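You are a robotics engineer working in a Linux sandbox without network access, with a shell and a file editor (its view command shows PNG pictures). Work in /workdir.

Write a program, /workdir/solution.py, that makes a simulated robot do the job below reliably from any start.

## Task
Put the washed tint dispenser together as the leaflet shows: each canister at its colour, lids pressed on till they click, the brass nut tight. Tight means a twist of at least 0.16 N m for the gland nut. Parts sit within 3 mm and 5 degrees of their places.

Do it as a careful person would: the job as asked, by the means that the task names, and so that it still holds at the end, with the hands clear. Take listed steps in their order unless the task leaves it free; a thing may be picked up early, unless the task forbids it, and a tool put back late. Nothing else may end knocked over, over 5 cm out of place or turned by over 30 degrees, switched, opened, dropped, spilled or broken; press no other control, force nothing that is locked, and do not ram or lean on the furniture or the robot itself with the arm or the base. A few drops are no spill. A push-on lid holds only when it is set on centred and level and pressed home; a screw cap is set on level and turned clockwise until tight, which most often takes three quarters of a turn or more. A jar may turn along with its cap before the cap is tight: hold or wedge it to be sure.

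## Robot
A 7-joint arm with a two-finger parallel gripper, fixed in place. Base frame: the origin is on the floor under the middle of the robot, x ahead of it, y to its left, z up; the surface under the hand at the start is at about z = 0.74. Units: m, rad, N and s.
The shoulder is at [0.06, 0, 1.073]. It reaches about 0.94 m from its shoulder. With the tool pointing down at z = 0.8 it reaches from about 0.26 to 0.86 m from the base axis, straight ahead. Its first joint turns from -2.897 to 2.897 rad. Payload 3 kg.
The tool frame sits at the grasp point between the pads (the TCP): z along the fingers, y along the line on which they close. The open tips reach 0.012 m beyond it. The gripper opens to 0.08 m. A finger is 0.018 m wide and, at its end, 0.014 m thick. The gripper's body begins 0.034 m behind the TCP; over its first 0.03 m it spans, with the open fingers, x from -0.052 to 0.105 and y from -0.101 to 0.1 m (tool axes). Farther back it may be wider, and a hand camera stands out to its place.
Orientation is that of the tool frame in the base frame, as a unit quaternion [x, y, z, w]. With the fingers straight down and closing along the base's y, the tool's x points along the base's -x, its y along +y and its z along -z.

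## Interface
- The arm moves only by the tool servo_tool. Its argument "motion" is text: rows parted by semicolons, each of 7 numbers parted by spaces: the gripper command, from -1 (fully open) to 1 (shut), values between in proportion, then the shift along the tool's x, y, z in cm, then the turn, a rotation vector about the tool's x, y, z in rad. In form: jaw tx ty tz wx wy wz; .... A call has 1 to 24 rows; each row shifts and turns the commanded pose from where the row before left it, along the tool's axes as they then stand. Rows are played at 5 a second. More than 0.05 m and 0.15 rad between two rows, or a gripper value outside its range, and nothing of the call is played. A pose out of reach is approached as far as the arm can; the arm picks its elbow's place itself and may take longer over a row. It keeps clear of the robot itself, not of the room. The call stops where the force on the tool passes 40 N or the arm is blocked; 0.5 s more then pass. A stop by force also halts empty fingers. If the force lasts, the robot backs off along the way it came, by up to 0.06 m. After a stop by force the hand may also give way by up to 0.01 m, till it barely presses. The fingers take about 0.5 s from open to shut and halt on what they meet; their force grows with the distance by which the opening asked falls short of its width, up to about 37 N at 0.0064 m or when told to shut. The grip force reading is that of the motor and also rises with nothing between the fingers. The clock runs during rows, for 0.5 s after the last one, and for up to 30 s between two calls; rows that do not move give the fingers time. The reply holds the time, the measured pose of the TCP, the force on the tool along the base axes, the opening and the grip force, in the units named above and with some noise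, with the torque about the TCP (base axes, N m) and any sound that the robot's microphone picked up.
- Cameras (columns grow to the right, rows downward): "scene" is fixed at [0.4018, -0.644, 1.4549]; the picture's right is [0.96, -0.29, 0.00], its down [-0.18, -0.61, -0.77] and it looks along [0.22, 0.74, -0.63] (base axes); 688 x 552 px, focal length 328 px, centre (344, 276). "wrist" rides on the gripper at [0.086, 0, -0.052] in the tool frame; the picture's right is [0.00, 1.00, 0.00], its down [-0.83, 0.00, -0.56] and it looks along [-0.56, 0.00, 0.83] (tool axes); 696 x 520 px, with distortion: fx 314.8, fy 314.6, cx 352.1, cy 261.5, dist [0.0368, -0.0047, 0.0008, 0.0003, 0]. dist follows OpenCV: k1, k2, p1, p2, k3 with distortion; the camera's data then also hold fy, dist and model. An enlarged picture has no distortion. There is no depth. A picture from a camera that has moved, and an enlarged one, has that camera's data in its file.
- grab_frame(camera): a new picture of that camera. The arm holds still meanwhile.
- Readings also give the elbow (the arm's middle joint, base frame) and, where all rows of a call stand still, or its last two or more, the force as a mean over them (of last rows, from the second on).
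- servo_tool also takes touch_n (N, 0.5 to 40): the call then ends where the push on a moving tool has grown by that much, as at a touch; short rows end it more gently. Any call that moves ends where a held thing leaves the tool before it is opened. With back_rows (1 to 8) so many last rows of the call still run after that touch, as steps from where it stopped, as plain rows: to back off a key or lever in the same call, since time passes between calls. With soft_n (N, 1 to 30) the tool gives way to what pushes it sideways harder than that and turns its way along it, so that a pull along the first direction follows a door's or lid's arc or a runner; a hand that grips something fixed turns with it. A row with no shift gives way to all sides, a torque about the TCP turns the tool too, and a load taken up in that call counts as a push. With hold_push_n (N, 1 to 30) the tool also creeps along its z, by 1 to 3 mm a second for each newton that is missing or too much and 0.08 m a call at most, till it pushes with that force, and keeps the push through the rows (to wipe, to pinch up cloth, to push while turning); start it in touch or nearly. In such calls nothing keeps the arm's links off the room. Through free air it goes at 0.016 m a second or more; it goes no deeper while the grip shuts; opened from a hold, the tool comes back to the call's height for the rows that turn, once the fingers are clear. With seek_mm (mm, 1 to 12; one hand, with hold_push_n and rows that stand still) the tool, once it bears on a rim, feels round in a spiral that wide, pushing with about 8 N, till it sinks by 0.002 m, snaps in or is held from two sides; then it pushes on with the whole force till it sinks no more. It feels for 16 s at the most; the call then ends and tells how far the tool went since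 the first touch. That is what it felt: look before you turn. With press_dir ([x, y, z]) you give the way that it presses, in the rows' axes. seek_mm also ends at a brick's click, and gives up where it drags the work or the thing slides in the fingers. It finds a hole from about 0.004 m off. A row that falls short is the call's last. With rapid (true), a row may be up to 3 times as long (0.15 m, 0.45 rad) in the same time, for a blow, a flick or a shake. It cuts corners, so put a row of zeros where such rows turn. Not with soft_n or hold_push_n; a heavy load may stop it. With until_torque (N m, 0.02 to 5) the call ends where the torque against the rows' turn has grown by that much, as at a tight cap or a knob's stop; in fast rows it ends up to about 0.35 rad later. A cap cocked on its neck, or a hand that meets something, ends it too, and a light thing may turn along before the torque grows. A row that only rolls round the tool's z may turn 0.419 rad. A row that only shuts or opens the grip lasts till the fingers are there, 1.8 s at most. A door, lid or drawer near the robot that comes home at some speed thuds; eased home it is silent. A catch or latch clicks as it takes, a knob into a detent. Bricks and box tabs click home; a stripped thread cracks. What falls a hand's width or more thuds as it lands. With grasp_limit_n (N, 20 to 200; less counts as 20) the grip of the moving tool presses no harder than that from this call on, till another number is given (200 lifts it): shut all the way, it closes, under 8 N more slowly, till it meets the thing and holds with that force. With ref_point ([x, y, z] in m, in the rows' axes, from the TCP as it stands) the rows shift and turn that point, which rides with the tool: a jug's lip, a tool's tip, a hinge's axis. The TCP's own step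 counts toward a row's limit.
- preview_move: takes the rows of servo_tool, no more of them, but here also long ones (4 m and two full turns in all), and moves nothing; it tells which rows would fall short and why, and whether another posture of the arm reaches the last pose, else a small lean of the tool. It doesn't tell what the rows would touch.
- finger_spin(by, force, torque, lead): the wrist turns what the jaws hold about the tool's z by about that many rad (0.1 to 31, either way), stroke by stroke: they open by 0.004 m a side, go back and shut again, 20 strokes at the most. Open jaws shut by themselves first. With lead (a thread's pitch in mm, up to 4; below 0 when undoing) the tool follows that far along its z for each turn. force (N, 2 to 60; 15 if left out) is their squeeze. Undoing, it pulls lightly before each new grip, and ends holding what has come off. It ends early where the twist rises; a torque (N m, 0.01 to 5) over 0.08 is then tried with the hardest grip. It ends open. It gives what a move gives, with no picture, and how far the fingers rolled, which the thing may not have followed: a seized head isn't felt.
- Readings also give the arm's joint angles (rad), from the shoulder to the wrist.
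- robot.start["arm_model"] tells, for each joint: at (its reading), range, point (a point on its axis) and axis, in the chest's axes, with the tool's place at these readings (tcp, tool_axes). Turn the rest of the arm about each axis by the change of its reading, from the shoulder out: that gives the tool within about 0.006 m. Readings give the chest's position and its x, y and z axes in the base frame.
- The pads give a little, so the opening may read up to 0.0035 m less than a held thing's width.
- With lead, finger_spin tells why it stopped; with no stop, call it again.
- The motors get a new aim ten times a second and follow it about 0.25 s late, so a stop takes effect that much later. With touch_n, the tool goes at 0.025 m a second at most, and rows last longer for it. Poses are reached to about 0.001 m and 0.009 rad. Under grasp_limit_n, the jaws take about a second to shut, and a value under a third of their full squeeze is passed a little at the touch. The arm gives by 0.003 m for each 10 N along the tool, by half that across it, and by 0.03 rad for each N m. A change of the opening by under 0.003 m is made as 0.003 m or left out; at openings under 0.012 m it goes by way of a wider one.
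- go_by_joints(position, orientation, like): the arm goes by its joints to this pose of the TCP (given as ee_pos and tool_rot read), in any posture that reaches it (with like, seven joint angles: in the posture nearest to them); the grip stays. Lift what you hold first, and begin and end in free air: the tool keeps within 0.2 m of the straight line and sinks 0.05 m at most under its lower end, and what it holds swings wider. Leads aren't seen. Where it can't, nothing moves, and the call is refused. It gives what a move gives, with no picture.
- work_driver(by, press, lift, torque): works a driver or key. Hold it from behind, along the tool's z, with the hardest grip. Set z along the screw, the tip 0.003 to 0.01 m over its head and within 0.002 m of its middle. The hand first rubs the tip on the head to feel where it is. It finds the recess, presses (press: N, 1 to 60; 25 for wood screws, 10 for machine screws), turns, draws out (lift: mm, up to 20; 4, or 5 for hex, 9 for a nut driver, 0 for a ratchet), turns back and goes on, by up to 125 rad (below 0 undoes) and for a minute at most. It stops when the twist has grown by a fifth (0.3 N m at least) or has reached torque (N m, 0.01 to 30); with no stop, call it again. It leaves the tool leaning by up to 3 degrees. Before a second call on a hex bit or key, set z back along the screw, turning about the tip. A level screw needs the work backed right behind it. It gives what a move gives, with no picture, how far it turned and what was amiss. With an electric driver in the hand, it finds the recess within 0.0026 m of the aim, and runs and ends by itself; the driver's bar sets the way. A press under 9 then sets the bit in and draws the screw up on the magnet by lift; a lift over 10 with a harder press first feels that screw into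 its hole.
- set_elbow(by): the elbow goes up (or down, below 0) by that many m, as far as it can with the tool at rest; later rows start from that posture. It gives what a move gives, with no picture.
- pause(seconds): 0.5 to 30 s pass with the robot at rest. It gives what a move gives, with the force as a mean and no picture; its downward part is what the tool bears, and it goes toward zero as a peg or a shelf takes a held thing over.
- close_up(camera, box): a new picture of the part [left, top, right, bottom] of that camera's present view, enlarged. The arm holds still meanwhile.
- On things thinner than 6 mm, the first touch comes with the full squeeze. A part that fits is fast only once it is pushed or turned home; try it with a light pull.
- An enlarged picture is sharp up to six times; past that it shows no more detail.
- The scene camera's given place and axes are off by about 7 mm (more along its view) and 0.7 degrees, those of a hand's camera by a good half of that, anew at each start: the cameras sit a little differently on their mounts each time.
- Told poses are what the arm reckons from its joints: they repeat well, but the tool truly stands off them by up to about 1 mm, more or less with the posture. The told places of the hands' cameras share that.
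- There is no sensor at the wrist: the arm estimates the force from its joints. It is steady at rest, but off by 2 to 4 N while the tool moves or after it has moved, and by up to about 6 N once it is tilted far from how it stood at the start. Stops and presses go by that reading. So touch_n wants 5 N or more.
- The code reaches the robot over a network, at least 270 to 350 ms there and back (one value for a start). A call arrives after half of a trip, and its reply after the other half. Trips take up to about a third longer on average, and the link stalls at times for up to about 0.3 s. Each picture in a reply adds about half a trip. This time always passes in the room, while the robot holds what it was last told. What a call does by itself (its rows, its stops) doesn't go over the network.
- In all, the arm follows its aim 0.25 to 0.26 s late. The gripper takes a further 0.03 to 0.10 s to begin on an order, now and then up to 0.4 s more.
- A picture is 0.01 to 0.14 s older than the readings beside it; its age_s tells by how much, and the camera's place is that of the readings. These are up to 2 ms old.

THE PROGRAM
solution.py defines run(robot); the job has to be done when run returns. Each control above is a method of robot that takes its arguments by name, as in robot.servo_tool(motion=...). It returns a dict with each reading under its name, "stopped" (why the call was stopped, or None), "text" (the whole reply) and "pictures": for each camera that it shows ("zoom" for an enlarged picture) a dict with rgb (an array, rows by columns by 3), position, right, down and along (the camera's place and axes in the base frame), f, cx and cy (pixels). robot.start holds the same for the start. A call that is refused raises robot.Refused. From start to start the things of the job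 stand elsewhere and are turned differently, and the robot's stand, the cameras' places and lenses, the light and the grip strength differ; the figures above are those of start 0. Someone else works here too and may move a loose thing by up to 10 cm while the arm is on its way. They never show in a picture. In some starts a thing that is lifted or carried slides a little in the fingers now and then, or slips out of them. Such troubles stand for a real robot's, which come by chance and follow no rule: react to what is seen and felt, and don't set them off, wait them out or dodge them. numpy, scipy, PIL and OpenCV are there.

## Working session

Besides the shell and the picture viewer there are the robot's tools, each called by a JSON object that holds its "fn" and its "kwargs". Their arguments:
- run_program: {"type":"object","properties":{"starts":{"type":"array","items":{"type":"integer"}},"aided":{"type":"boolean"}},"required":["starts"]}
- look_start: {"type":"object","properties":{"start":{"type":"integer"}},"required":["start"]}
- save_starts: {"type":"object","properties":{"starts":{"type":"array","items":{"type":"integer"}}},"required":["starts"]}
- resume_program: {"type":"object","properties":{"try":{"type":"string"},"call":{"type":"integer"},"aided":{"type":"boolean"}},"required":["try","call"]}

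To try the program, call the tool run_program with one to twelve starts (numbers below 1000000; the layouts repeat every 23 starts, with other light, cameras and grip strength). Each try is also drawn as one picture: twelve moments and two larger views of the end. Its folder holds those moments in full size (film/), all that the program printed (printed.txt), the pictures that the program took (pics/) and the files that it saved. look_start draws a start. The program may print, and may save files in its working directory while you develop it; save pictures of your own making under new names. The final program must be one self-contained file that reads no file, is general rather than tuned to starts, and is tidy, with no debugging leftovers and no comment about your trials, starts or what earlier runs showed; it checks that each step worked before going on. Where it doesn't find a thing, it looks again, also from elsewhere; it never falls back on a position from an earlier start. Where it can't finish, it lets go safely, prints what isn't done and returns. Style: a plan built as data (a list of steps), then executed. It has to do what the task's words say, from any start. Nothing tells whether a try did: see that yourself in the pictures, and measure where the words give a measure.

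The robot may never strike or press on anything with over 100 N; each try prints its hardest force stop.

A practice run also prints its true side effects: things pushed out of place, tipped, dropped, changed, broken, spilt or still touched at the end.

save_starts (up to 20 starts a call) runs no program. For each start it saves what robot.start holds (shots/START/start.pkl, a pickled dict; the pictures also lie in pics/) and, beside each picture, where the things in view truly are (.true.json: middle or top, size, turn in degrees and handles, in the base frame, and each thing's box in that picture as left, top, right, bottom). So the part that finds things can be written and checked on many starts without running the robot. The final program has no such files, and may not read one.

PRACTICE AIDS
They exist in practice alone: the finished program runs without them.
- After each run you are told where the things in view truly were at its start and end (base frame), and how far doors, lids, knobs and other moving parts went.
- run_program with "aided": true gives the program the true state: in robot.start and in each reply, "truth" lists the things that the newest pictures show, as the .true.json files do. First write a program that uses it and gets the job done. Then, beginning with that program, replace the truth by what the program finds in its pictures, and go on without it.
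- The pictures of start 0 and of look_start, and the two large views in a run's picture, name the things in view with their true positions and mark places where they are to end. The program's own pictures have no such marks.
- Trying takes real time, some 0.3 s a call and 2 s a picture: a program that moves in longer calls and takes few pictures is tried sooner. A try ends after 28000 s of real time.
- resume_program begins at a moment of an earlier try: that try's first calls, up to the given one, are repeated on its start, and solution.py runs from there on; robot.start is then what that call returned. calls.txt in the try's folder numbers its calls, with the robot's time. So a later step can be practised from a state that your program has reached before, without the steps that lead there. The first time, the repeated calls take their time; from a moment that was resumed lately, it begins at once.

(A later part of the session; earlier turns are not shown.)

```bash
cd /workdir; cat src/f_job.py
```

```text
# ---------------------------------------------------------------- the work

TILTS = np.linspace(-0.9, 0.8, 18)
CLEAR = 0.95            # height of the grasp point at which the hand is over all that stands on the deck
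CARRY = 0.915           # height of a carried part's foot
TIP = 0.015             # height of the grasp point over what the tilted fingertips bear on
MOST_TILT = 1.05
LEAST_GAP = 0.0015
SEATED = 0.002          # how far over its place a part may stop
LID_HOME = 0.066        # height of a clicked lid over the deck
NUT_GRASP = 0.0805      # height of the grasp point over the deck for turning the nut, with the palm just over the rod
NUT_TIGHT = 0.060       # height of the tight nut over the deck
NUT_TORQUE = 0.25       # well over the twist asked for, since the arm only estimates it
SHORT_STROKES = 6
MOST_TURN = 40.0
ATTEMPTS = 10
REMEDIES = ({'force': 10}, {'force': 10, 'seek_mm': 3}, {'force': 14, 'seek_mm': 3}, {'force': 20})
PLUNGER_REMEDIES = ({'force': 10, 'twist': 0.25}, {'force': 10, 'twist': -0.25}, {'force': 14, 'seek_mm': 3},
                    {'force': 20, 'twist': 0.25}, {'force': 25, 'twist': -0.25})


def carrying(height):
    """How high the grasp point travels with a part that it holds at this height."""
    return max(CLEAR, CARRY + height)


def pinches(part, goal):
    """Where the fingers may close on a part that is to go to a goal: cost, height and skew."""
    if goal.lean:
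        carries = part.kind.fall.carries
        return [(0.8 * abs(np.sin(2 * skew)) + 0.2 * abs(skew) + 10 * abs(height - carries[0][0]), height, skew + turn)
                for height, skew in carries for turn in (0, np.pi)]
    heights, turns = (part.kind.fall.grips, (0, np.pi)) if part.lean else (part.kind.grips, (0,))
    return [(0.1 * rank, height, turn) for rank, height in enumerate(heights) for turn in turns]


def best_yaw(room, skin, part, height, tilt, skew, way_out=np.zeros(3), shunned=()):
    """The cost and yaw of the best way for the hand to stand at a part, to take it out sideways and to rise with it."""
    points = part.grasp_point(height, tilt, skew) + np.outer((0, 0.5, 1) if way_out.any() else 0, way_out)
    top = at_height(points[-1], carrying(height))

    def cost(yaw):
        if not in_reach(top, yaw, tilt, nearest=0.215):
            return np.inf
        gap = min(room.gap(skin, point, yaw, tilt) for point in points)
        if gap < LEAST_GAP or (part.lean and part.meets(points[0] + skin @ attitude(yaw, tilt).T)):
            return np.inf
        return (np.exp(-gap / 0.003) + 0.01 * abs(yaw - azimuth(top) - 0.5) + 0.4 * (not wrist_allows(points[0], yaw, tilt))
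                + 1.5 * (not in_reach(top, yaw, tilt)) + sum(0.5 * np.cos(yaw - other) ** 8 for other in shunned))

    yaws = [yaw_at(top, part.way + skew)] if part.on_side else azimuth(top) + TURNS
    return min((cost(yaw), yaw) for yaw in yaws)


@dataclass(frozen=True)
class Grip:
    """A way to take a part and to put it at a goal."""
    cost: float
    goal: Part = None
    height: float = 0.0
    opening: float = 0.0
    tilt: float = 0.0
    skew: float = 0.0    # at a lying part, the hand's heading against the part's
    yaw: float = 0.0
    goal_yaw: float = 0.0
    dip: float = 0.0     # at the goal, by how much the hand tilts less than with the part upright

    def fits(self, width):
        """Whether shut jaws of this width have the part between them."""
        return self.goal.kind.width - 0.003 < width < self.goal.kind.span(self.skew) + 0.003


class Job:
    """The actions that the steps of the plan are made of. Each raises Trouble where it does not come out right."""

    def __init__(self, robot):
        self.arm = Arm(robot)
        self.bench = Bench(self.arm)
        self.part = self.grip = self.hold = self.target = None
        self.shunned = []

    def choose_grip(self, part, goal, here, there):
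        """The grip that leaves the hand most room, both where the part is and at its goal."""
        kind, best, way_out = part.kind, Grip(np.inf), self.bench.way_out(part)
        slacks = kind.fall.slacks if part.lean > goal.lean + 1 else (0.0,)
        ways = [(cost + 0.25 * tilt ** 2 * (1 + (tilt > 0)) + 0.06 * (spare < 0.01) + slack * (1 + 2 * goal.on_side),
                 tilt, height, spare, skew, slack)
                for tilt, (cost, height, skew), spare, slack in product(TILTS, pinches(part, goal), (0.014, 0.008), slacks)]
        for cost, tilt, height, spare, skew, slack in sorted(ways):
            dip = np.cos(skew) * (goal.lean + slack)
            goal_tilt = tilt + np.cos(skew) * part.lean - dip
            if cost < best.cost and abs(goal_tilt) < MOST_TILT:
                opening, parting = (min(kind.span(skew) + extra, FULL_OPENING) for extra in (spare, 0.008))
                pick, yaw = best_yaw(here, hand_points(opening), part, height, tilt, skew, way_out, self.shunned)
                if cost + pick < best.cost:
                    put, goal_yaw = best_yaw(there, hand_points(parting), goal, height, goal_tilt, skew)
                    put += 0.5 * max(abs(goal_tilt) - TILTS[-1], 0)
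                    if cost + pick + put < best.cost:
                        best = Grip(cost + pick + put, goal, height, opening, tilt, skew, yaw, goal_yaw, dip)
        return best

    def choose_move(self, part):
        """A grip that stands a part on a free spot, or else lays a fallen one there so that it can be stood up next."""
        def best(pairs):
            return min((self.choose_grip(*pair, room, room) for pair in pairs), key=lambda grip: grip.cost, default=Grip(np.inf))

        room, kind = self.bench.room(part), bare(part.kind)
        stands = [Part.standing(kind, spot) for spot in self.bench.free_spots(room)]
        grip = best((part, stand) for stand in stands)
        if part.lean and grip.cost > 0.8:
            beds = [(Part.lying(kind, stand.foot, azimuth(stand.foot) + turn, kind.fall.leans[0]), stand)
                    for stand in stands for turn in (0.5, 1.5)]
            other = best((part, bed) for bed, stand in beds if best([(bed, stand)]).cost < 0.7)
            grip = other if other.cost + 0.4 < grip.cost else grip
        if part.kind.upturned and grip.cost > 1.2:
            other = best((part, Part.standing(part.kind, stand.foot)) for stand in stands)
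            grip = other if other.cost + 0.8 < grip.cost else grip
        return grip

    def make_way(self, step, part):
        """Moves a part that cannot go straight to its seat, or else a neighbour that is in the way, or else draws it nearer."""
        near = [other for other in self.bench.parts if not other.seat and apart(other.middle, part.middle) < 0.15]
        for other in sorted(near, key=lambda other: apart(other.middle, part.middle)):
            self.part, self.grip = other, self.choose_move(other)
            note('move', other.kind.name, other.middle, other.way, other.lean, self.grip.cost, self.grip.skew, self.grip.tilt, self.grip.height)
            if self.grip.cost < np.inf:
                for action in MOVE_ASIDE:
                    action(self, step)
                return
        self.draw_nearer(part)

    def draw_nearer(self, part):
        """Bears on a lying part with the fingertips, and rolls or slides it a little towards the robot."""
        def ways(touch):
            behind = (part.middle - touch) @ across
            pull = inward * min(0.04, (2 * behind + 0.012) / (across @ inward))    # any farther, and it would spring back
            for tilt in np.arange(-1, 1.01, 0.1) if part.on_side and behind > -0.002 else ():
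                cost, yaw = best_yaw(room, hand_points(opening), Part(part.kind, touch), TIP, tilt, 0, pull)
                yield cost + 0.25 * tilt ** 2 + 10 * apart(touch, part.middle) - 30 * pull @ inward, yaw, tilt, touch, pull

        arm, room, opening = self.arm, self.bench.room(part), part.kind.width / 4
        inward = -heading(azimuth(part.middle))
        across = max(heading(part.way + np.pi / 2), heading(part.way - np.pi / 2), key=inward.dot)
        cost, yaw, tilt, touch, pull = min(chain(*map(ways, part.back())), key=lambda way: way[0], default=(np.inf,) * 5)
        note('draw', cost, yaw, tilt, touch, pull, part.middle, part.way)
        if cost == np.inf:
            raise Trouble('there is no room to take it')
        self.come_over(touch, yaw, tilt, opening)
        arm.shift(at_height(touch - arm.place, -0.004))
        arm.sink(arm.place[2] - touch[2] - TIP + 0.002, 0.003)
        note('bearing', arm.place - touch, arm.reply['force'])
        if arm.place[2] - touch[2] < TIP + 0.006:
            arm.push(8, way=pull)
            note('drawn', arm.place - touch, arm.reply['force'], arm.reply['stopped'])
            part.foot = part.foot + pull - across * (pull @ across) / 2
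        self.withdraw()
        arm.grip(FULL_OPENING)

    def come_over(self, point, yaw, tilt, opening):
        self.arm.opening = opening
        self.arm.travel(at_height(point, TRAVEL), yaw, tilt)
        self.arm.move(at_height(point, CLEAR), yaw, tilt)

    def loose(self, kind):
        return sorted((part for part in self.bench.parts if part.kind.name == kind.name and not part.seat),
                      key=lambda part: apart(part.foot, self.arm.place))

    def sight(self, kind):
        """Looks down on a loose part of a kind, and returns it."""
        bench = self.bench
        for _ in range(4):
            if not self.loose(kind):
                bench.search(kind)
            expected = self.loose(kind)[0]
            shown = bench.notice(bench.look_at(at_height(expected.middle, TABLE), 0, -0.3, TRAVEL))
            for part in self.loose(kind):
                if part in shown and apart(part.middle, expected.middle) < 0.03:
                    if part.on_side and kind.shape is CANISTER:
                        bench.orient(part)
                    return part
            bench.parts = [part for part in bench.parts if part is not expected]
            bench.vacant.append(expected.middle)
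        raise Trouble('it was not found')

    def find(self, step):
        """Picks a part of the step's kind and a grip that takes it to its seat, making way for that where needed."""
        bench, kind = self.bench, KINDS[step.part]
        goal = Part(kind, bench.spot(SEATS[step.seat]) + kind.rest * UP, step.seat)
        for _ in range(5):
            part = self.sight(kind)
            if not part.lean:
                self.part, self.grip = part, self.choose_grip(part, goal, bench.room(part), bench.room(part, goal.foot))
                if self.grip.cost < np.inf:
                    return
            self.make_way(step, part)
        raise Trouble('there is no room to take it')

    def follow(self, part):
        view = self.bench.look()
        seen, share = self.bench.relocate(view, part)
        note('locate', share, seen.foot - part.foot, seen.way - part.way, seen.lean)
        if share > 0.3:
            part.update(seen)
        elif self.bench.in_sight(view, part):
            self.shunned.append(self.grip.yaw)
            raise Trouble('it is no longer where it was')

    def take(self, step):
        """Comes down on the part, looking on the way that it is still there, and shuts the fingers on it."""
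        arm, part, grip, kind = self.arm, self.part, self.grip, self.part.kind
        self.come_over(part.grasp_point(grip.height, grip.tilt, grip.skew), grip.yaw, grip.tilt, grip.opening)
        for floor, pace in ((max(top for *_, top in part.columns()) + 0.025, 0.005), (TABLE, 0.003)):
            self.follow(part)
            point = part.grasp_point(grip.height, grip.tilt, grip.skew)
            arm.shift(at_height(point - arm.place, -0.004))
            if not arm.sink(arm.place[2] - max(point[2], floor), pace):
                self.shunned.append(grip.yaw)
                raise Trouble('the hand touched something near it')
        if not grip.fits(arm.grip(0)):
            raise Trouble('the fingers did not close on it')
        tilt = np.arcsin(-arm.axes[2, 0]) + np.cos(grip.skew) * part.lean
        self.hold = Hold(kind, (part.foot - arm.place) @ arm.axes @ attitude(0, tilt).T, tilt)
        note('gripped', arm.width, self.hold)

    def lift(self, step):
        arm, bench, part = self.arm, self.bench, self.part
        bench.parts.remove(part)
        if part.kind.stand:
            bench.fixed.append((part.foot, 0.024, TABLE + 0.03))
        way_out, free = bench.way_out(part), 0.034 if part.kind.stand else 0.008
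        if way_out.any():
            arm.rise(arm.aim[2] + free)
            arm.move(arm.aim + way_out, step=0.005)
        arm.rise(carrying(self.grip.height))
        if not self.grip.goal.lean:
            self.watch_hold()
        along, out = bench.along_and_out(part.foot)
        if out < -0.02:
            arm.travel(bench.spot(along, 0, arm.aim[2]), arm.yaw, arm.tilt, 0.02)

    def set_down(self, step):
        """Sets the held part on the table at the grip's goal, and lets go."""
        arm, grip, goal = self.arm, self.grip, self.grip.goal
        tilt = self.hold.tilt - grip.dip
        point = goal.foot - self.hold.pose(np.zeros(3), attitude(grip.goal_yaw, tilt))[1]
        arm.travel(at_height(point, carrying(grip.height)), grip.goal_yaw, tilt, 0.02)
        arm.move(at_height(point, CLEAR), grip.goal_yaw, tilt, 0.02)
        arm.shift(at_height(point - arm.place, -0.004))
        arm.sink(arm.place[2] - point[2] + 0.002, 0.004)
        note('set down', goal.middle, goal.way, goal.lean, self.held_foot() - goal.foot, arm.reply['force'], arm.reply['joint angles'])
        if not grip.fits(arm.width):
            raise Trouble('it slipped out of the fingers')
        if arm.place[2] - point[2] > 0.015:
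            self.bench.blocked.append(goal.middle)
            raise Trouble('something is in the way of setting it down')
        arm.grip(arm.width + 0.008)
        self.hold = None
        self.bench.parts.append(goal)
        self.withdraw()

    def put_aside(self, step):
        """Sets the held part down on a free spot instead of at the grip's goal."""
        grip, room = self.grip, self.bench.room(None)
        kind, skin, tilt = grip.goal.kind, hand_points(grip.opening), self.hold.tilt - grip.dip
        goals = [Part.lying(bare(kind) if kind.stand else kind, spot, azimuth(spot) + 0.5 - grip.skew, grip.goal.lean)
                 for spot in self.bench.free_spots(room)]
        cost, yaw, goal = min(((*best_yaw(room, skin, goal, grip.height, tilt, grip.skew), goal) for goal in goals),
                              key=lambda way: way[0], default=(np.inf, 0, None))
        if cost == np.inf:
            raise Trouble('there is no room to set it down')
        self.grip = replace(grip, goal=goal, goal_yaw=yaw)
        self.arm.rise(carrying(grip.height))
        self.set_down(step)

    def watch_hold(self):
        """A view with the held part's place in it, which follows any slide in the fingers."""
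        view = self.bench.look()
        if not self.grip.fits(view.width):
            raise Trouble('it slipped out of the fingers')
        self.hold = self.hold.refitted(view)
        view.held = [self.hold.pose(view.tool, view.tool_axes)]
        return view

    def held_foot(self):
        return self.hold.pose(self.arm.place, self.arm.axes)[1]

    def height_over(self, level):
        """How far the held part's foot is over a level of its seat."""
        return self.held_foot()[2] - self.target[2] - level

    def line_up(self, step):
        """Looks at the held part and its seat together, and brings the one just over the other."""
        arm, kind, yaw, views = self.arm, self.hold.kind, self.grip.goal_yaw, []
        self.target = self.bench.spot(SEATS[step.seat])
        arm.travel(at_height(self.target, carrying(self.grip.height)), yaw, self.hold.tilt, 0.02)
        for rise in (0.035, 0.009):
            foot = self.target + (kind.mouth + rise) * UP
            arm.move(foot - Rotation.from_rotvec(yaw * UP).apply(self.hold.offset), yaw, self.hold.tilt, 0.02)
            views.append(self.watch_hold())
            self.target, _ = fit(views, lambda foot, _: [(kind.guide, foot, EYE)], at_height(self.target, DECK),
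                                 (0.002, 0.002, 0.0005), others=self.bench.screens(self.target))
            note('target', _, self.target - self.bench.spot(SEATS[step.seat]))
        self.home_in(kind.mouth)

    def home_in(self, level):
        """Steps down to just over a level, each step taking out a part of the miss: the joints stick if they are only nudged."""
        for count in range(10):
            miss, spare = self.target - self.held_foot(), self.height_over(level) - 0.002
            if (np.hypot(*miss[:2]) < 0.0003 and spare < 0.001) or self.arm.place[2] - self.arm.aim[2] > 0.003:
                break
            self.arm.shift(at_height(miss * (0.6 if count else 1), -np.clip(spare, 0, 0.002)))
        note('miss', count, self.target - self.held_foot())

    def lower(self, step):
        """Lets the part down into its seat. Where it sticks it is pushed, and where it bears on a rim it feels for the hole."""
        arm, kind = self.arm, self.hold.kind
        if kind.rim < kind.mouth and arm.sink(self.height_over(kind.rim) - 0.008, 0.002):
            self.home_in(kind.rim)
        for remedy in PLUNGER_REMEDIES if kind.shape is PLUNGER else REMEDIES:
            arm.sink(self.height_over(kind.rest) + 0.0015, 0.002)
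            note('lower', self.height_over(kind.rest), self.target - self.held_foot(), arm.reply['force'])
            if self.height_over(kind.rest) > SEATED:
                arm.push(**remedy)
                note('REMEDY', remedy, self.height_over(kind.rest), self.target - self.held_foot(), arm.reply['stopped'])
            if self.height_over(kind.rest) < SEATED or 'snap' in arm.heard:
                return
        if self.height_over(kind.rest) > (0.0045 if kind.shape is NUT else 0.003):
            raise Trouble('it would not go in')

    def release(self, step):
        kind = self.hold.kind
        self.arm.grip(kind.width + 0.008)
        self.part, self.hold = Part(kind, self.target + kind.rest * UP, step.seat), None
        self.bench.parts.append(self.part)

    def press(self, step):
        """Presses the lid home with a fingertip on either side of the shaft."""
        arm, top = self.arm, self.part.foot + self.part.kind.height * UP
        corner = attitude(arm.yaw, arm.tilt) @ [0.009 * np.sign(round(arm.tilt, 1)), 0, 0.012]
        arm.rise(top[2] + 0.02)
        arm.opening = 0.026
        arm.shift(top - corner + 0.004 * UP - arm.place, 0.004)
        arm.sink(0.006, 0.002)
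        for force in (18, 26, 34):
            if 'snap' not in arm.heard:
                arm.push(force)
                note('press', force, arm.heard, arm.place + corner - top, arm.reply['force'], arm.reply['stopped'])
        if 'snap' not in arm.heard:
            raise Trouble('it did not click')
        self.part.foot = self.target + LID_HOME * UP

    def choose_swing(self, point):
        """The tilt at which the hand can turn farthest round the nut, and the yaws from and to which it does."""
        room, skin, swings = self.bench.room(self.part, point), hand_points(self.part.kind.width + 0.008), []
        for tilt in TILTS:
            low = None
            for yaw in azimuth(point) + np.arange(*YAW_RANGE, 0.05):
                free = room.gap(skin, point, yaw, tilt) > 0.005 and in_reach(at_height(point, 0.93), yaw, tilt)
                low = (yaw if low is None else low) if free else None
                if free and yaw - low > 0.3:
                    swings.append((yaw - low - 4 * abs(tilt), tilt, (yaw + low) / 2, min((yaw - low) / 2, 0.95)))
        if not swings:
            raise Trouble('there is no room to turn it')
        _, tilt, middle, half = max(swings)
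        return tilt, middle + half, middle - half

    def screw(self, step):
        """Turns the nut down stroke by stroke, till the twist, which is only an estimate, has cut many in a row short."""
        arm, point, width = self.arm, self.target + NUT_GRASP * UP, self.part.kind.width
        tilt, start, end = self.choose_swing(point)
        note('swing', tilt, start - azimuth(point), end - azimuth(point))
        arm.rise(0.93)
        arm.opening = width + 0.008
        arm.travel(at_height(point, 0.93), start, tilt)
        arm.move(at_height(point, 0.93), start, tilt)
        arm.shift(at_height(point - arm.place, -0.004))
        if not arm.sink(arm.place[2] - point[2], 0.003):
            raise Trouble('the hand touched something near it')
        turned, stops = 0.0, 0
        while stops < SHORT_STROKES:
            if turned > MOST_TURN:
                raise Trouble('it does not get tight')
            arm.move(point, start, tilt)
            arm.shift(point - arm.place)
            if abs(arm.grip(0) - width) > 0.003:
                raise Trouble('the fingers did not close on it')
            arm.play(arm.rows_to(arm.aim, end, tilt, 1, 0.1), until_torque=NUT_TORQUE)
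            stops = stops + 1 if 'torque' in str(arm.reply['stopped']) and start - arm.yaw < 0.55 else 0
            turned += max(start - arm.yaw, 0.1)
            note('stroke', turned, stops, arm.width, arm.reply['gripper_force'], arm.place - point, arm.reply['force'], arm.reply['ft_torque'])
            arm.grip(width + 0.008)
        self.part.foot = self.target + NUT_TIGHT * UP

    def check(self, step):
        """Rises from the part, and sees that it sits at its place."""
        arm, bench, part = self.arm, self.bench, self.part
        arm.rise(max(0.93, part.foot[2] + part.kind.height + 0.03))
        arm.grip(FULL_OPENING)
        first = bench.seen_at(part, bench.look())
        self.withdraw()
        if not any(foot is not None and -0.003 < foot[2] - part.foot[2] < part.kind.leeway for foot in chain([first], bench.sightings(part))):
            raise Trouble('it does not sit at its place')

    def withdraw(self):
        self.arm.rise(CLEAR)
        self.arm.move(drawn_in(at_height(self.arm.aim, TRAVEL), self.arm.yaw, self.arm.tilt), step=0.045)

    def recover(self, step, attempt):
        """Gets clear after a trouble, and sees where the part is. Returns the action to go on from."""
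        arm, bench, kind = self.arm, self.bench, KINDS[step.part]
        if self.hold and self.grip.fits(arm.grip(0)):
            if self.grip.goal.seat and attempt % 2:
                arm.rise(carrying(self.grip.height))
                return step.actions.index(Job.line_up)
            self.put_aside(step)
            return 0
        if arm.opening == 0 and arm.width > 0.003:
            arm.grip(arm.width + 0.008)
        self.hold = None
        self.withdraw()
        arm.grip(FULL_OPENING)
        bench.notice(bench.look_at(at_height(arm.place, TABLE), 0, -0.3, TRAVEL))
        bench.parts = [part for part in bench.parts if (part.kind.name, part.seat) != (kind.name, step.seat)]
        if self.target is not None:
            self.part = Part(kind, self.target + kind.rest * UP, step.seat)
            if any(foot is not None for foot in bench.sightings(self.part)):
                bench.parts.append(self.part)
                return step.actions.index(Job.release) + 1
        return 0

    def do(self, step):
        self.target, self.shunned, self.arm.heard = None, [], ''
        for attempt in range(ATTEMPTS):
            try:
                for action in step.actions[self.recover(step, attempt) if attempt else 0:]:
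                    action(self, step)
                return
            except Trouble as trouble:
                print(f'{step}: {trouble}')
                note('TROUBLE', trouble, self.arm.place)
        raise Trouble('it failed again and again')

    def let_go(self, step):
        """Sets down what the hand still holds, and gets clear."""
        if self.hold and self.arm.width > 0.003:
            self.put_aside(step)
        self.arm.grip(self.arm.width + 0.008)
        self.withdraw()


@dataclass(frozen=True)
class Step:
    part: str
    seat: str
    actions: tuple

    def __str__(self):
        return f'{self.part} ({self.seat} seat)'


MOVE_ASIDE = (Job.take, Job.lift, Job.set_down)
PUT_IN = (Job.find, Job.take, Job.lift, Job.line_up, Job.lower, Job.release)
PLAN = [
    *(Step(f'{colour} canister', colour, (*PUT_IN, Job.check)) for colour in RING_ALONG),
    *(Step('paddle', colour, (*PUT_IN, Job.check)) for colour in RING_ALONG),
    *(Step('lid', colour, (*PUT_IN, Job.press, Job.check)) for colour in RING_ALONG),
    Step('plunger', 'barrel', (*PUT_IN, Job.check)),
    Step('nut', 'barrel', (*PUT_IN, Job.screw, Job.check)),
]


def run(robot):
    job, left = Job(robot), list(PLAN)
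    try:
        job.bench.survey()
        while left:
            job.do(left[0])
            left.pop(0)
    except (Trouble, robot.Refused) as trouble:
        print(f'Stopped: {trouble}. Not done: {", ".join(map(str, left))}.')
        try:
            job.let_go(left[0])
        except (Trouble, robot.Refused) as further:
            print(f'The hand is not clear: {further}.')
```

```bash
cd /workdir; cat src/b_fit.py src/c_stereo.py
```

```text
# ---------------------------------------------------------------- fitting round things to pictures

@dataclass(frozen=True)
class Shape:
    """A round thing on its foot: stacked drums (radius, bottom, top) and further circles (radius, height)."""
    drums: tuple
    circles: tuple = ()


def behind_drum(points, eye, radius, bottom, top):
    ray = eye - points
    ends = (np.array([[bottom + 2e-4], [top - 2e-4]]) - points[:, 2]) / (ray[:, 2] + 1e-9)
    enter, leave = ends.min(0).clip(0, 1), ends.max(0).clip(0, 1)
    nearest = (-(points * ray)[:, :2].sum(1) / (ray[:, :2] ** 2).sum(1)).clip(enter, leave)
    return (enter < leave) & (np.linalg.norm((points + nearest[:, None] * ray)[:, :2], axis=1) < radius - 1e-4)


def behind_fingers(view, points):
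    eye, hidden = (view.eye - view.tool) @ view.tool_axes, False
    ray = (points - view.tool) @ view.tool_axes - eye + 1e-9
    for side in (-1, 1):
        for half, thick, front, back in ((0.0105, 0.017, 0.014, -0.012), (0.013, 0.03, -0.008, -0.06)):
            box = np.array([[-half, side * (view.width / 2 - 0.001), back], [half, side * (view.width / 2 + thick), front]])
            ends = (box[:, None] - eye) / ray
            hidden = hidden | (ends.min(0).max(1) < np.minimum(ends.max(0).min(1), 1))
    return hidden


def outline(view, shape, foot, axes, others=()):
    """Points and tangents of the edges that a view should show of a shape, in the shape's own frame."""
    eye = (view.eye - foot) @ axes
    points, tangents = [], []
    for radius, z in {*shape.circles, *((radius, z) for radius, *ends in shape.drums for z in ends)}:
        turn = np.exp(2j * np.pi * np.linspace(0, 1, int(np.clip(3500 * radius, 16, 80)), endpoint=False))
        points.append(np.c_[radius * turn.real, radius * turn.imag, np.full(len(turn), z)])
        tangents.append(np.c_[-turn.imag, turn.real, np.zeros(len(turn))])
    for radius, bottom, top in shape.drums:
        heights = np.arange(bottom + 0.002, top - 0.001, 0.002)
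        if np.hypot(*eye[:2]) > 1.5 * radius:
            for side in (-1, 1):
                angle = np.arctan2(eye[1], eye[0]) + side * np.arccos(radius / np.hypot(*eye[:2]))
                points.append(radius * heading(angle) + np.outer(heights, UP))
                tangents.append(np.tile(UP, (len(heights), 1)))
    points, tangents = np.vstack(points), np.vstack(tangents)
    placed = foot + points @ axes.T
    shown = view.inside(view.project(placed)) & ~behind_fingers(view, placed)
    for other, other_foot, other_axes in ((shape, foot, axes), *view.held, *others):
        for drum in other.drums:
            shown &= ~behind_drum((placed - other_foot) @ other_axes, (view.eye - other_foot) @ other_axes, *drum)
    return points[shown], tangents[shown]


def likeness(view, shape, foot, axes, points, grain, shifts):
    """How well a level grid's edges trace a shape near the grid's middle, for each pair of shifts by so many cells."""
    local, tangents = outline(view, shape, foot, axes)
    rays = foot + np.array([local, local + 1e-4 * tangents]) @ axes.T - view.eye
    flat, further = view.eye + rays * (points[0, 0, 2] - view.eye[2]) / rays[..., 2:]
    i, j = np.rint((flat - points[0, 0])[:, :2] / CELL).astype(int).clip(-shifts[0], len(points) - shifts[-1] - 1).T
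    normals = -np.exp(2j * np.angle((further - flat) @ [1, 1j, 0]))
    traced = grain[i[:, None, None] + shifts[:, None], j[:, None, None] + shifts]
    return np.tensordot(normals.conj(), traced, 1).real / max(len(local), 100)


def find_edges(view, points, tangents, reach):
    """The strongest edge across each outline point: its pixel, its normal in metres per pixel, its weight."""
    pixels = view.project(points)
    along = view.project(points + 1e-4 * tangents) - pixels
    along /= np.linalg.norm(along, axis=1, keepdims=True) + 1e-12
    across = along[:, ::-1] * [1, -1]
    scale = view.focal[0] / ((points - view.eye) @ view.axes[:, 2])
    span = max(1.5, round(2 * reach * np.median(scale)) / 2)
    steps = np.arange(-span - 1, span + 1.1, 0.5)
    lines = pixels[:, None] + steps[:, None] * across[:, None]
    profile = sum(view.sample(lines + shift * along[:, None]) ** 2 for shift in (-1.5, 0, 1.5)) / 3
    slope = np.linalg.norm((profile[:, 2:] - profile[:, :-2]) / np.sqrt(4 * profile.mean(1, keepdims=True)), axis=2)
    peaks = (slope[:, 1:-1] >= slope[:, 2:]) & (slope[:, 1:-1] >= slope[:, :-2])
    best = (slope[:, 1:-1] * peaks * np.exp(-(steps[2:-2] / span) ** 2)).argmax(1)
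    before, peak, after = (slope[np.arange(len(best)), best + k] for k in range(3))
    offset = steps[best + 2] + (0.25 * (before - after) / np.minimum(before - 2 * peak + after, -1e-6)).clip(-0.5, 0.5)
    weight = ((peak - 0.08) / 0.3).clip(0, 1) * peaks.any(1)
    return pixels + offset[:, None] * across, across / scale[:, None], weight


REACHES = (0.002, 0.001, 0.0006)


def fit(views, model, guess, spread, reaches=REACHES, others=()):
    """Adjusts the numbers of model(numbers, view) -> [(shape, foot, axes)] to the edges in the views.

    The spread tells how far each number may be from its guess. Also returns the share of the outline that was met.
    """
    guess, stiffness = np.array(guess, float), np.asarray(spread, float) ** -2.0
    numbers, share = guess.copy(), 0.0
    for reach in reaches:
        seen = []
        for view in views:
            for index, (shape, foot, axes) in enumerate(model(numbers, view)):
                points, tangents = outline(view, shape, foot, axes, others)
                if len(points) > 8:
                    seen.append((view, index, points, *find_edges(view, foot + points @ axes.T, tangents @ axes.T, reach)))
        if not seen:
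            return guess, 0.0

        def misses(trial):
            poses = {view: model(trial, view) for view in views}
            return np.concatenate([((view.project(poses[view][index][1] + points @ poses[view][index][2].T) - edge) * normal).sum(1)
                                   for view, index, points, edge, normal, _ in seen])

        weights = np.concatenate([entry[-1] for entry in seen])
        pixel = np.concatenate([np.linalg.norm(entry[-2], axis=1) for entry in seen])
        miss = misses(numbers)
        slopes = np.stack([(misses(numbers + step) - miss) / 1e-5 for step in 1e-5 * np.eye(len(numbers))], 1)
        for _ in range(5):
            trust = weights / (1 + (miss / np.maximum(reach / 4, pixel / 3)) ** 2) / (pixel ** 2 + 0.0004 ** 2)
            change = np.linalg.solve(slopes.T @ (trust[:, None] * slopes) + np.diag(stiffness),
                                     slopes.T @ (trust * miss) + stiffness * (numbers - guess))
            numbers, miss = numbers - change, miss - slopes @ change
        share = np.sum(np.sqrt(weights) * (abs(miss) < np.maximum(0.0004, 0.6 * pixel))) / max(len(miss), 30)
    return numbers, share


EYE = np.eye(3)
RING_HEIGHT = 0.0135
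RING = Shape((), ((0.030, RING_HEIGHT), (0.0256, RING_HEIGHT), (0.005, 0.0)))
BARREL = Shape(((0.0135, 0.04, 0.07),), ((0.0097, 0.07),))
BARREL_ALONG = -0.150


def calibrate(views, centre, angle):
    """Finds the dispenser's place (x, y) and heading together with the way the camera sits on the hand."""
    def model(numbers, view):
        view.remount(numbers[3:])
        row = [(RING, along) for along in RING_ALONG.values()] + [(BARREL, BARREL_ALONG)]
        return [(shape, at_height(numbers, DECK) + along * heading(numbers[2]), EYE) for shape, along in row]

    def ring_pixels(view, middle, way):
        return view.project(middle + np.outer(list(RING_ALONG.values()), heading(way)))

    def misses(numbers):
        pulls = [(numbers - guess) / spread]
        for view, pixels in sightings:
            view.remount(numbers[3:])
            pulls.append((ring_pixels(view, at_height(numbers, DECK + RING_HEIGHT), numbers[2]) - pixels).ravel() / 1.5)
        return np.concatenate(pulls)

    guess = np.array([*centre[:2], angle, *np.zeros(7)])
    spread = np.array([0.02, 0.02, 0.05, 0.004, 0.004, 0.008, 0.01, 0.01, 0.01, 0.0007])
    spots = [(view, *spot_dispenser(view, centre, 0.16)) for view in views]
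    sightings = [(view, ring_pixels(view, middle, way)) for view, score, middle, way in spots if score > 1.5]
    rough = least_squares(misses, guess, x_scale=spread, loss='soft_l1').x
    return fit(views, model, rough, spread, (0.002, 0.002, 0.0015, 0.001, 0.0006))


# ---------------------------------------------------------------- whatever else stands on the table

def fine_detail(view, columns):
    """The view's fine contrast, evened out and free of distortion, with a fourth layer that is 0 on fingers and known columns."""
    unknown = np.ones(view.size[::-1], np.float32)
    for middle, radius, top in columns:
        rims = [at_height(middle, z) + (radius + 0.004) * heading(angle) for z in (TABLE, top + 0.004) for angle in np.arange(0, 6, 0.5)]
        cv2.fillConvexPoly(unknown, cv2.convexHull(np.int32(view.project(np.array(rims)))), 0)
    detail = view.image - cv2.GaussianBlur(view.image, (0, 0), 4)
    detail /= np.sqrt(cv2.GaussianBlur((detail ** 2).sum(2), (0, 0), 4) + 0.12 ** 2)[..., None]
    lens = np.array([[view.focal[0], 0, view.centre[0]], [0, view.focal[1], view.centre[1]], [0, 0, 1]])
    rays = np.dstack([*np.meshgrid(*map(np.arange, view.size)), np.ones(view.size[::-1])]) @ np.linalg.inv(lens).T
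    far = view.eye + rays @ view.axes.T
    pixels = view.project(far).astype(np.float32)
    valid = view.inside(pixels) & ~behind_fingers(view, far.reshape(-1, 3)).reshape(far.shape[:2]) & (far[..., 2] < view.eye[2] - 0.35)
    layers = cv2.remap(np.dstack([detail * unknown[..., None], unknown]), pixels, None, cv2.INTER_LINEAR)
    return layers * valid[..., None], lens @ view.axes.T


def relief(views, columns, corner, cells, cell):
    """Height maps by plane sweeping: where the views' fine contrast agrees best along most of their rays, and along some."""
    details = [fine_detail(view, columns) for view in views]
    levels, agreement = np.arange(TABLE, 0.96, 0.003), []
    bests = [np.zeros(view.size[::-1] // 2, np.float32) for view in views]
    for z in levels:
        planes = [to_pixel @ np.c_[[0, cell, 0], [cell, 0, 0], at_height(corner, z) - view.eye]
                  for view, (_, to_pixel) in zip(views, details)]
        total, power = 0, 0
        for (layers, _), plane in zip(details, planes):
            flat = cv2.warpPerspective(layers, plane, (cells, cells), flags=cv2.INTER_LINEAR | cv2.WARP_INVERSE_MAP)
            total, power = total + flat, power + flat * flat
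        count, power = total[..., 3], power[..., :3].sum(2)
        shared = cv2.blur((total[..., :3] ** 2).sum(2) - power, (5, 5))
        agreement.append(shared / cv2.blur((np.maximum(count, 9) - 1) * (power + 0.5), (5, 5)))
        favoured = agreement[-1] * (1.7 if z == TABLE else 1)
        for best, plane in zip(bests, planes):
            np.maximum(best, cv2.warpPerspective(favoured, np.diag([0.5, 0.5, 1]) @ plane, best.shape[::-1]), out=best)
    agreement = np.array(agreement)
    level, i, j = np.nonzero(agreement > 0.3)
    points, score = np.c_[corner[0] + cell * i, corner[1] + cell * j, levels[level]], agreement[level, i, j]
    wins, sights = 0, 0
    for view, (layers, to_pixel), best in zip(views, details, bests):
        rays = (points - view.eye) @ to_pixel.T
        column, row = (rays[:, :2] / np.maximum(rays[:, 2:], 1e-3)).clip(0, view.size - 1).astype(int).T
        valid = layers[row, column, 3]
        wins, sights = wins + valid * (score > 0.9 * best[row // 2, column // 2]), sights + valid
    maps = np.zeros((2, cells, cells), np.float32)
    for heights, chosen in zip(maps, (wins >= np.maximum(5, 0.7 * sights), (wins > 1.5) & (score > 0.42))):
        np.maximum.at(heights, (i[chosen], j[chosen]), points[chosen, 2])
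    return maps


def patch_sizes(mask):
    """For each cell, the area of the patch that it belongs to."""
    _, patch, sizes, _ = cv2.connectedComponentsWithStats(np.uint8(mask))
    return sizes[patch, cv2.CC_STAT_AREA]
```

```bash
cd /workdir; cat src/d_parts.py
```

```text
# ---------------------------------------------------------------- the parts

@dataclass(frozen=True)
class Fall:
    """How a part lies when it has fallen over, and where it is taken then."""
    leans: tuple      # angles of its axis from the upright: flat on the table, then propped on something
    grips: tuple      # heights of the grasp point for standing it up
    carries: tuple    # such heights, each with a skew of the hand against the axis, for carrying it as it lies
    slacks: tuple = (0.0,)    # by how much it may be set down short of a full quarter turn, to settle by itself


@dataclass(frozen=True)
class Kind:
    name: str
    shape: Shape
    grips: tuple    # heights of the grasp point over the foot, the best first
    width: float    # width at the grasp point
    mark: tuple     # a level face that shows from above: height over the table, radii, radius of its plain colour
    tint: tuple     # that face's red and blue against the deck's grey, and how far off they may be
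    proof: float    # share of its outline that a picture has to show
    guide: Shape    # what it goes into or onto, standing on the deck
    mouth: float    # height of its foot over the deck where it begins to go in or on
    rim: float      # that height where it meets the rim of its guide
    rest: float     # that height when it is in place
    fall: Fall
    leeway: float = 0.003    # how far over its place it may be seen in the end
    stand: Shape = None
    sign: Shape = None    # what has to show by itself, since the rest would look the same without it
    sign_proof: float = 0.3
    upturned: bool = False

    @property
    def height(self):
        return max(z for *_, z in self.shape.drums + self.shape.circles)

    @property
    def drums(self):
        """Drums that hold it all."""
        return [*self.shape.drums, (0.005, 0.0, self.height), *([BLADES] if self.shape is PADDLE else [])]

    def span(self, skew):
        """Its width between fingers that stand askew to its axis, or at its two ends."""
        return min((self.width + 0.018 * abs(np.sin(skew))) / abs(np.cos(skew)), max(self.height, self.width))


CANISTER = Shape(((0.025, 0.0, 0.075),), ((0.022, 0.075),))
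PADDLE = Shape(((0.021, 0.0, 0.003), (0.004, 0.046, 0.060), (0.0061, 0.060, 0.104)), ((0.0038, 0.108),))
BLADES = (0.019, 0.003, 0.046)
LID = Shape(((0.0285, 0.0, 0.013),), ((0.0077, 0.013), (0.0256, 0.0)))
PLUNGER = Shape(((0.009, 0.0, 0.014), (0.006, 0.014, 0.108)), ((0.004, 0.112),))
HOLDER = Shape(((0.024, 0.0, 0.030),), ((0.0106, 0.030),))
NUT = Shape(((0.0178, 0.0, 0.014),), ((0.007, 0.014), (0.0146, 0.0)))
CANISTER_TINTS = {'red': (0.9, -0.17, 0.45), 'yellow': (0.17, -1.0, 0.55), 'blue': (-0.13, 0.5, 0.35)}
FLANK_TINT = 1.55    # how much deeper a colour shows on a wide face than on a narrow rim
SKEWS = (0.0, 0.3, -0.3, 0.55, -0.55)
CANISTER_FALL = Fall((1.57, 1.3, 1.85), (0.062, 0.070), (*product((0.0375, 0.062, 0.013), SKEWS), (0.0375, np.pi / 2)))
DISC_FALL = Fall((1.57,), (0.0165,), ((0.007, 0.0),), slacks=(0.0, 0.05, 0.1, 0.15, 0.2))
ROD_GRIPS = (0.072, 0.086, 0.1)
ROD_CARRIES = tuple(product(ROD_GRIPS, (*SKEWS, 0.9, -0.9)))
KINDS = {kind.name: kind for kind in (
    *(Kind(f'{colour} canister', CANISTER, grips=(0.062, 0.070), width=0.050, mark=(0.075, (0.025, 0.022), 0.0235),
           tint=tint, proof=0.4, guide=RING, mouth=0.014, rim=0.014, rest=0.0, fall=CANISTER_FALL,
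           sign=Shape((), CANISTER.circles)) for colour, tint in CANISTER_TINTS.items()),
    Kind('paddle', PADDLE, grips=(0.092, 0.101), width=0.0122, mark=(0.003, (0.021,), 0.015),
         tint=(0.03, -0.04, 0.12), proof=0.5, guide=CANISTER, mouth=0.075, rim=0.075, rest=0.005,
         fall=Fall((1.72, 1.6, 1.45, 1.25), ROD_GRIPS, ROD_CARRIES), sign=Shape(PADDLE.drums[2:], PADDLE.circles)),
    Kind('lid', LID, grips=(0.016, 0.018), width=0.0565, mark=(0.013, (0.0285, 0.0077), 0.018),
         tint=(0.01, 0.02, 0.14), proof=0.6, guide=CANISTER, mouth=0.113, rim=0.075, rest=0.067, fall=DISC_FALL),
    Kind('plunger', PLUNGER, grips=(0.096, 0.104), width=0.012, mark=(0.030, (0.024, 0.0106), 0.017),
         tint=(0.19, -0.31, 0.16), proof=0.55, guide=BARREL, mouth=0.070, rim=0.070, rest=0.0,
         fall=Fall((1.6, 1.35, 1.1), ROD_GRIPS, ROD_CARRIES), stand=HOLDER, sign=PLUNGER),
    Kind('nut', NUT, grips=(0.0165, 0.018), width=0.035, mark=(0.014, (0.0178, 0.007), 0.0125),
         tint=(0.27, -1.15, 0.5), proof=0.55, guide=BARREL, mouth=0.112, rim=0.070, rest=0.066, fall=DISC_FALL, leeway=0.0013))}
BARE_PLUNGER = replace(KINDS['plunger'], mark=(0.014, (0.009,), 0.0075), tint=(0.0, 0.0, 0.3), stand=None)
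UPTURNED = [replace(KINDS[name], mark=mark, proof=0.55, sign=Shape((), KINDS[name].shape.circles), sign_proof=0.45, upturned=True)
            for name, mark in (('lid', (0.013, (0.0285, 0.0256), 0.018)), ('nut', (0.014, (0.0178, 0.0146), 0.0125)))]
UPTURNED += [replace(kind, mark=(0.075, (0.025,), 0.016), tint=tuple(FLANK_TINT * np.array(kind.tint)), proof=0.45, upturned=True,
                     sign=None, fall=replace(kind.fall, carries=((0.013, 0.0), (0.005, 0.0))))
             for kind in KINDS.values() if kind.shape is CANISTER]


def bare(kind):
    """A kind as it looks without its stand, and the right way up."""
    return BARE_PLUNGER if kind.shape is PLUNGER else KINDS[kind.name]


@dataclass(eq=False)
class Part:
    kind: Kind
    foot: np.ndarray
    seat: str = None
    way: float = 0.0     # for a fallen part, the heading from its foot to its top
    lean: float = 0.0    # and the angle of its axis from the upright
    doubt: int = 0

    @classmethod
    def standing(cls, kind, spot):
        if kind.upturned:
            return cls.lying(kind, spot, 0.0, np.pi)
        return cls(kind, at_height(spot, TABLE + (0.005 if kind.stand else 0.0)))

    @classmethod
    def lying(cls, kind, spot, way, lean):
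        """With its middle over a spot, and its lowest point on the table."""
        z = max(radius * np.sin(lean) - end * np.cos(lean) for radius, *ends in kind.shape.drums for end in ends)
        return cls(kind, at_height(spot - kind.height / 2 * np.sin(lean) * heading(way), TABLE + z), way=way, lean=lean)

    @property
    def axes(self):
        return attitude(self.way, np.pi - self.lean)

    @property
    def middle(self):
        return self.foot + self.kind.height / 2 * self.axes[:, 2]

    @property
    def on_side(self):
        return 0 != self.lean != np.pi

    @property
    def stray(self):
        return not self.seat and (self.on_side or self.kind is BARE_PLUNGER)

    def update(self, seen):
        self.foot, self.way, self.lean = seen.foot, seen.way, seen.lean

    def reversed(self):
        """Turned end for end."""
        return Part(self.kind, 2 * self.middle - self.foot, way=self.way + np.pi, lean=np.pi - self.lean)

    def gapes(self, view):
        """Whether the end of a canister that faces a view is its mouth, which is far darker within than on its rim."""
        end = min(self.foot, self.reversed().foot, key=lambda point: np.linalg.norm(point - view.eye))
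        rim, within = (view.colour(end + circle(radius) @ self.axes.T).sum() for radius in (0.0235, 0.016))
        note('gapes', self.kind.name, self.lean, np.log(rim / within))
        return rim > 1.6 * within

    def back(self):
        """Points along the side of its topmost drum that is uppermost when it lies."""
        radius, bottom, top = self.kind.shape.drums[-1]
        return [self.foot + self.axes @ at_height(-radius * heading(angle), z)
                for angle in (-0.6, 0, 0.6) for z in np.linspace(bottom + 0.005, top - 0.005, 8)]

    def grasp_point(self, height, tilt, skew):
        """A point of its axis, or of its wall for a grip by the ends, raised as far as keeps tilted fingertips off the table."""
        point = self.foot + height * self.axes[:, 2]
        if abs(np.cos(skew)) < 0.1:
            point -= (self.kind.width / 2 - 0.003) * attitude(self.way + skew, tilt)[:, 2]
        return at_height(point, max(point[2], TABLE + 0.0022 + 0.012 * np.cos(tilt) + 0.009 * abs(np.sin(tilt))))

    def meets(self, points):
        """Whether any of these points is in it or as good as touches it."""
        x, y, z = ((points - self.foot) @ self.axes).T
        return any(((np.hypot(x, y) < radius + 0.002) & (bottom - 0.002 < z) & (z < top + 0.002)).any()
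                   for radius, bottom, top in self.kind.drums)

    def pieces(self):
        stand = [(self.kind.stand, at_height(self.foot, TABLE), EYE)] if self.kind.stand and not self.seat else []
        return [(self.kind.shape, self.foot, self.axes), *stand]

    def columns(self):
        """Upright columns (middle, radius, top) that hold it all."""
        levels = [(self.foot + z * self.axes[:, 2], radius)
                  for radius, bottom, top in self.kind.drums for z in np.linspace(top, bottom, 8 if self.lean else 1)]
        stand = [(foot, radius, foot[2] + top) for shape, foot, _ in self.pieces()[1:] for radius, _, top in shape.drums]
        return [*stand, *((middle, radius, middle[2] + radius * np.sin(self.lean)) for middle, radius in levels)]


@dataclass
class Hold:
    """How a part sits in the fingers."""
    kind: Kind
    offset: np.ndarray    # from the grasp point to the part's foot: ahead, to the left and up when the part is upright
    tilt: float           # the tool's tilt at which the part is upright

    def pose(self, tool, tool_axes):
        axes = tool_axes @ attitude(0, self.tilt).T
        return self.kind.shape, tool + axes @ self.offset, axes

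    def refitted(self, view):
        """The hold as a view shows it, also where the part has slid down in the fingers."""
        def hold(numbers):
            return Hold(self.kind, numbers[:3], numbers[3])

        down = -UP @ self.pose(view.tool, view.tool_axes)[2]
        fits = [fit([view], lambda numbers, _: [hold(numbers).pose(view.tool, view.tool_axes)],
                    [*(self.offset + slide * down), self.tilt], (0.002, 0.001, 0.002, 0.02)) for slide in np.arange(0, 0.016, 0.003)]
        numbers, _ = max(fits, key=lambda entry: entry[1] + 0.12 * (entry is fits[0]))
        note('watch', view.width, hold(numbers), _, [round(float(entry[1]), 2) for entry in fits])
        return hold(numbers)


# ---------------------------------------------------------------- room for the hand

MAP_CELL = 0.002
MAP_CELLS = 560
MARGINS = np.arange(9) * MAP_CELL


def box_skin(low, high, spacing=0.005):
    """Points on the faces of a box."""
    axes = [np.linspace(a, b, int(abs(b - a) / spacing) + 2) for a, b in zip(low, high)]
    points = np.stack(np.meshgrid(*axes), -1).reshape(-1, 3)
    return points[((points == low) | (points == high)).any(1)]


@cache
def hand_points(opening):
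    """The skin of the hand and its camera in the tool frame."""
    boxes = [((-0.019, -0.098, -0.04), (0.019, 0.098, -0.0345)), ((-0.052, -0.017, -0.08), (-0.029, 0.017, -0.045)),
             ((0.086, -0.016, -0.06), (0.102, 0.016, -0.049)), ((0.07, -0.016, -0.08), (0.11, 0.016, -0.061), 0.008),
             ((-0.022, -0.104, -0.09), (0.022, 0.104, -0.046), 0.012)]
    for side in (-1, 1):
        boxes += [((-0.009, side * opening / 2, 0.0), (0.009, side * (opening / 2 + 0.015), 0.012)),
                  ((-0.0105, side * opening / 2, -0.016), (0.0105, side * (opening / 2 + 0.020), -0.008)),
                  ((-0.0105, side * opening / 2, -0.026), (0.0105, side * (opening / 2 + 0.026), -0.018))]
    return np.vstack([*(box_skin(*box) for box in boxes), *(circle(0.05) - back * UP for back in np.linspace(0.1, 0.18, 9))])


WRIST_BALL = 0.07 * np.vstack([circle(np.sin(low)) - np.cos(low) * UP for low in np.linspace(0.1, 1.3, 8)])


class Room:
    """A height map that tells how much room the hand has."""

    def __init__(self, heights, corner):
        self.corner = corner
        self.grown = np.dstack([cv2.dilate(heights, cv2.getStructuringElement(cv2.MORPH_ELLIPSE, (2 * k + 1,) * 2))
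                                for k in range(len(MARGINS))])

    def cells(self, points):
        return tuple(np.rint((points[:, :2] - self.corner) / MAP_CELL).astype(int).clip(0, MAP_CELLS - 1).T)

    def free_round(self, spots):
        """How far the table is free round each of these spots."""
        return MAP_CELL * cv2.distanceTransform(np.uint8(self.grown[..., 0] == 0), cv2.DIST_L2, 5)[self.cells(spots)]

    def gap(self, skin, point, yaw, tilt):
        """The least gap between hand and anything else at a pose, up to the widest margin; below 0 if out of the question."""
        if not in_reach(point, yaw, tilt):
            return -1.0
        axes = attitude(yaw, tilt)
        points = np.vstack([point + skin @ axes.T, wrist_of(point, axes[:, 2])[1] + WRIST_BALL])
        if points[:, 2].min() < TABLE + 0.002:
            return -1.0
        i, j = self.cells(points)
        near = points[:, 2] < self.grown[i, j, -1] + MARGINS[-1]
        return np.hypot(MARGINS, (points[near, 2:] - self.grown[i[near], j[near]]).clip(0)).min(initial=MARGINS[-1])
```

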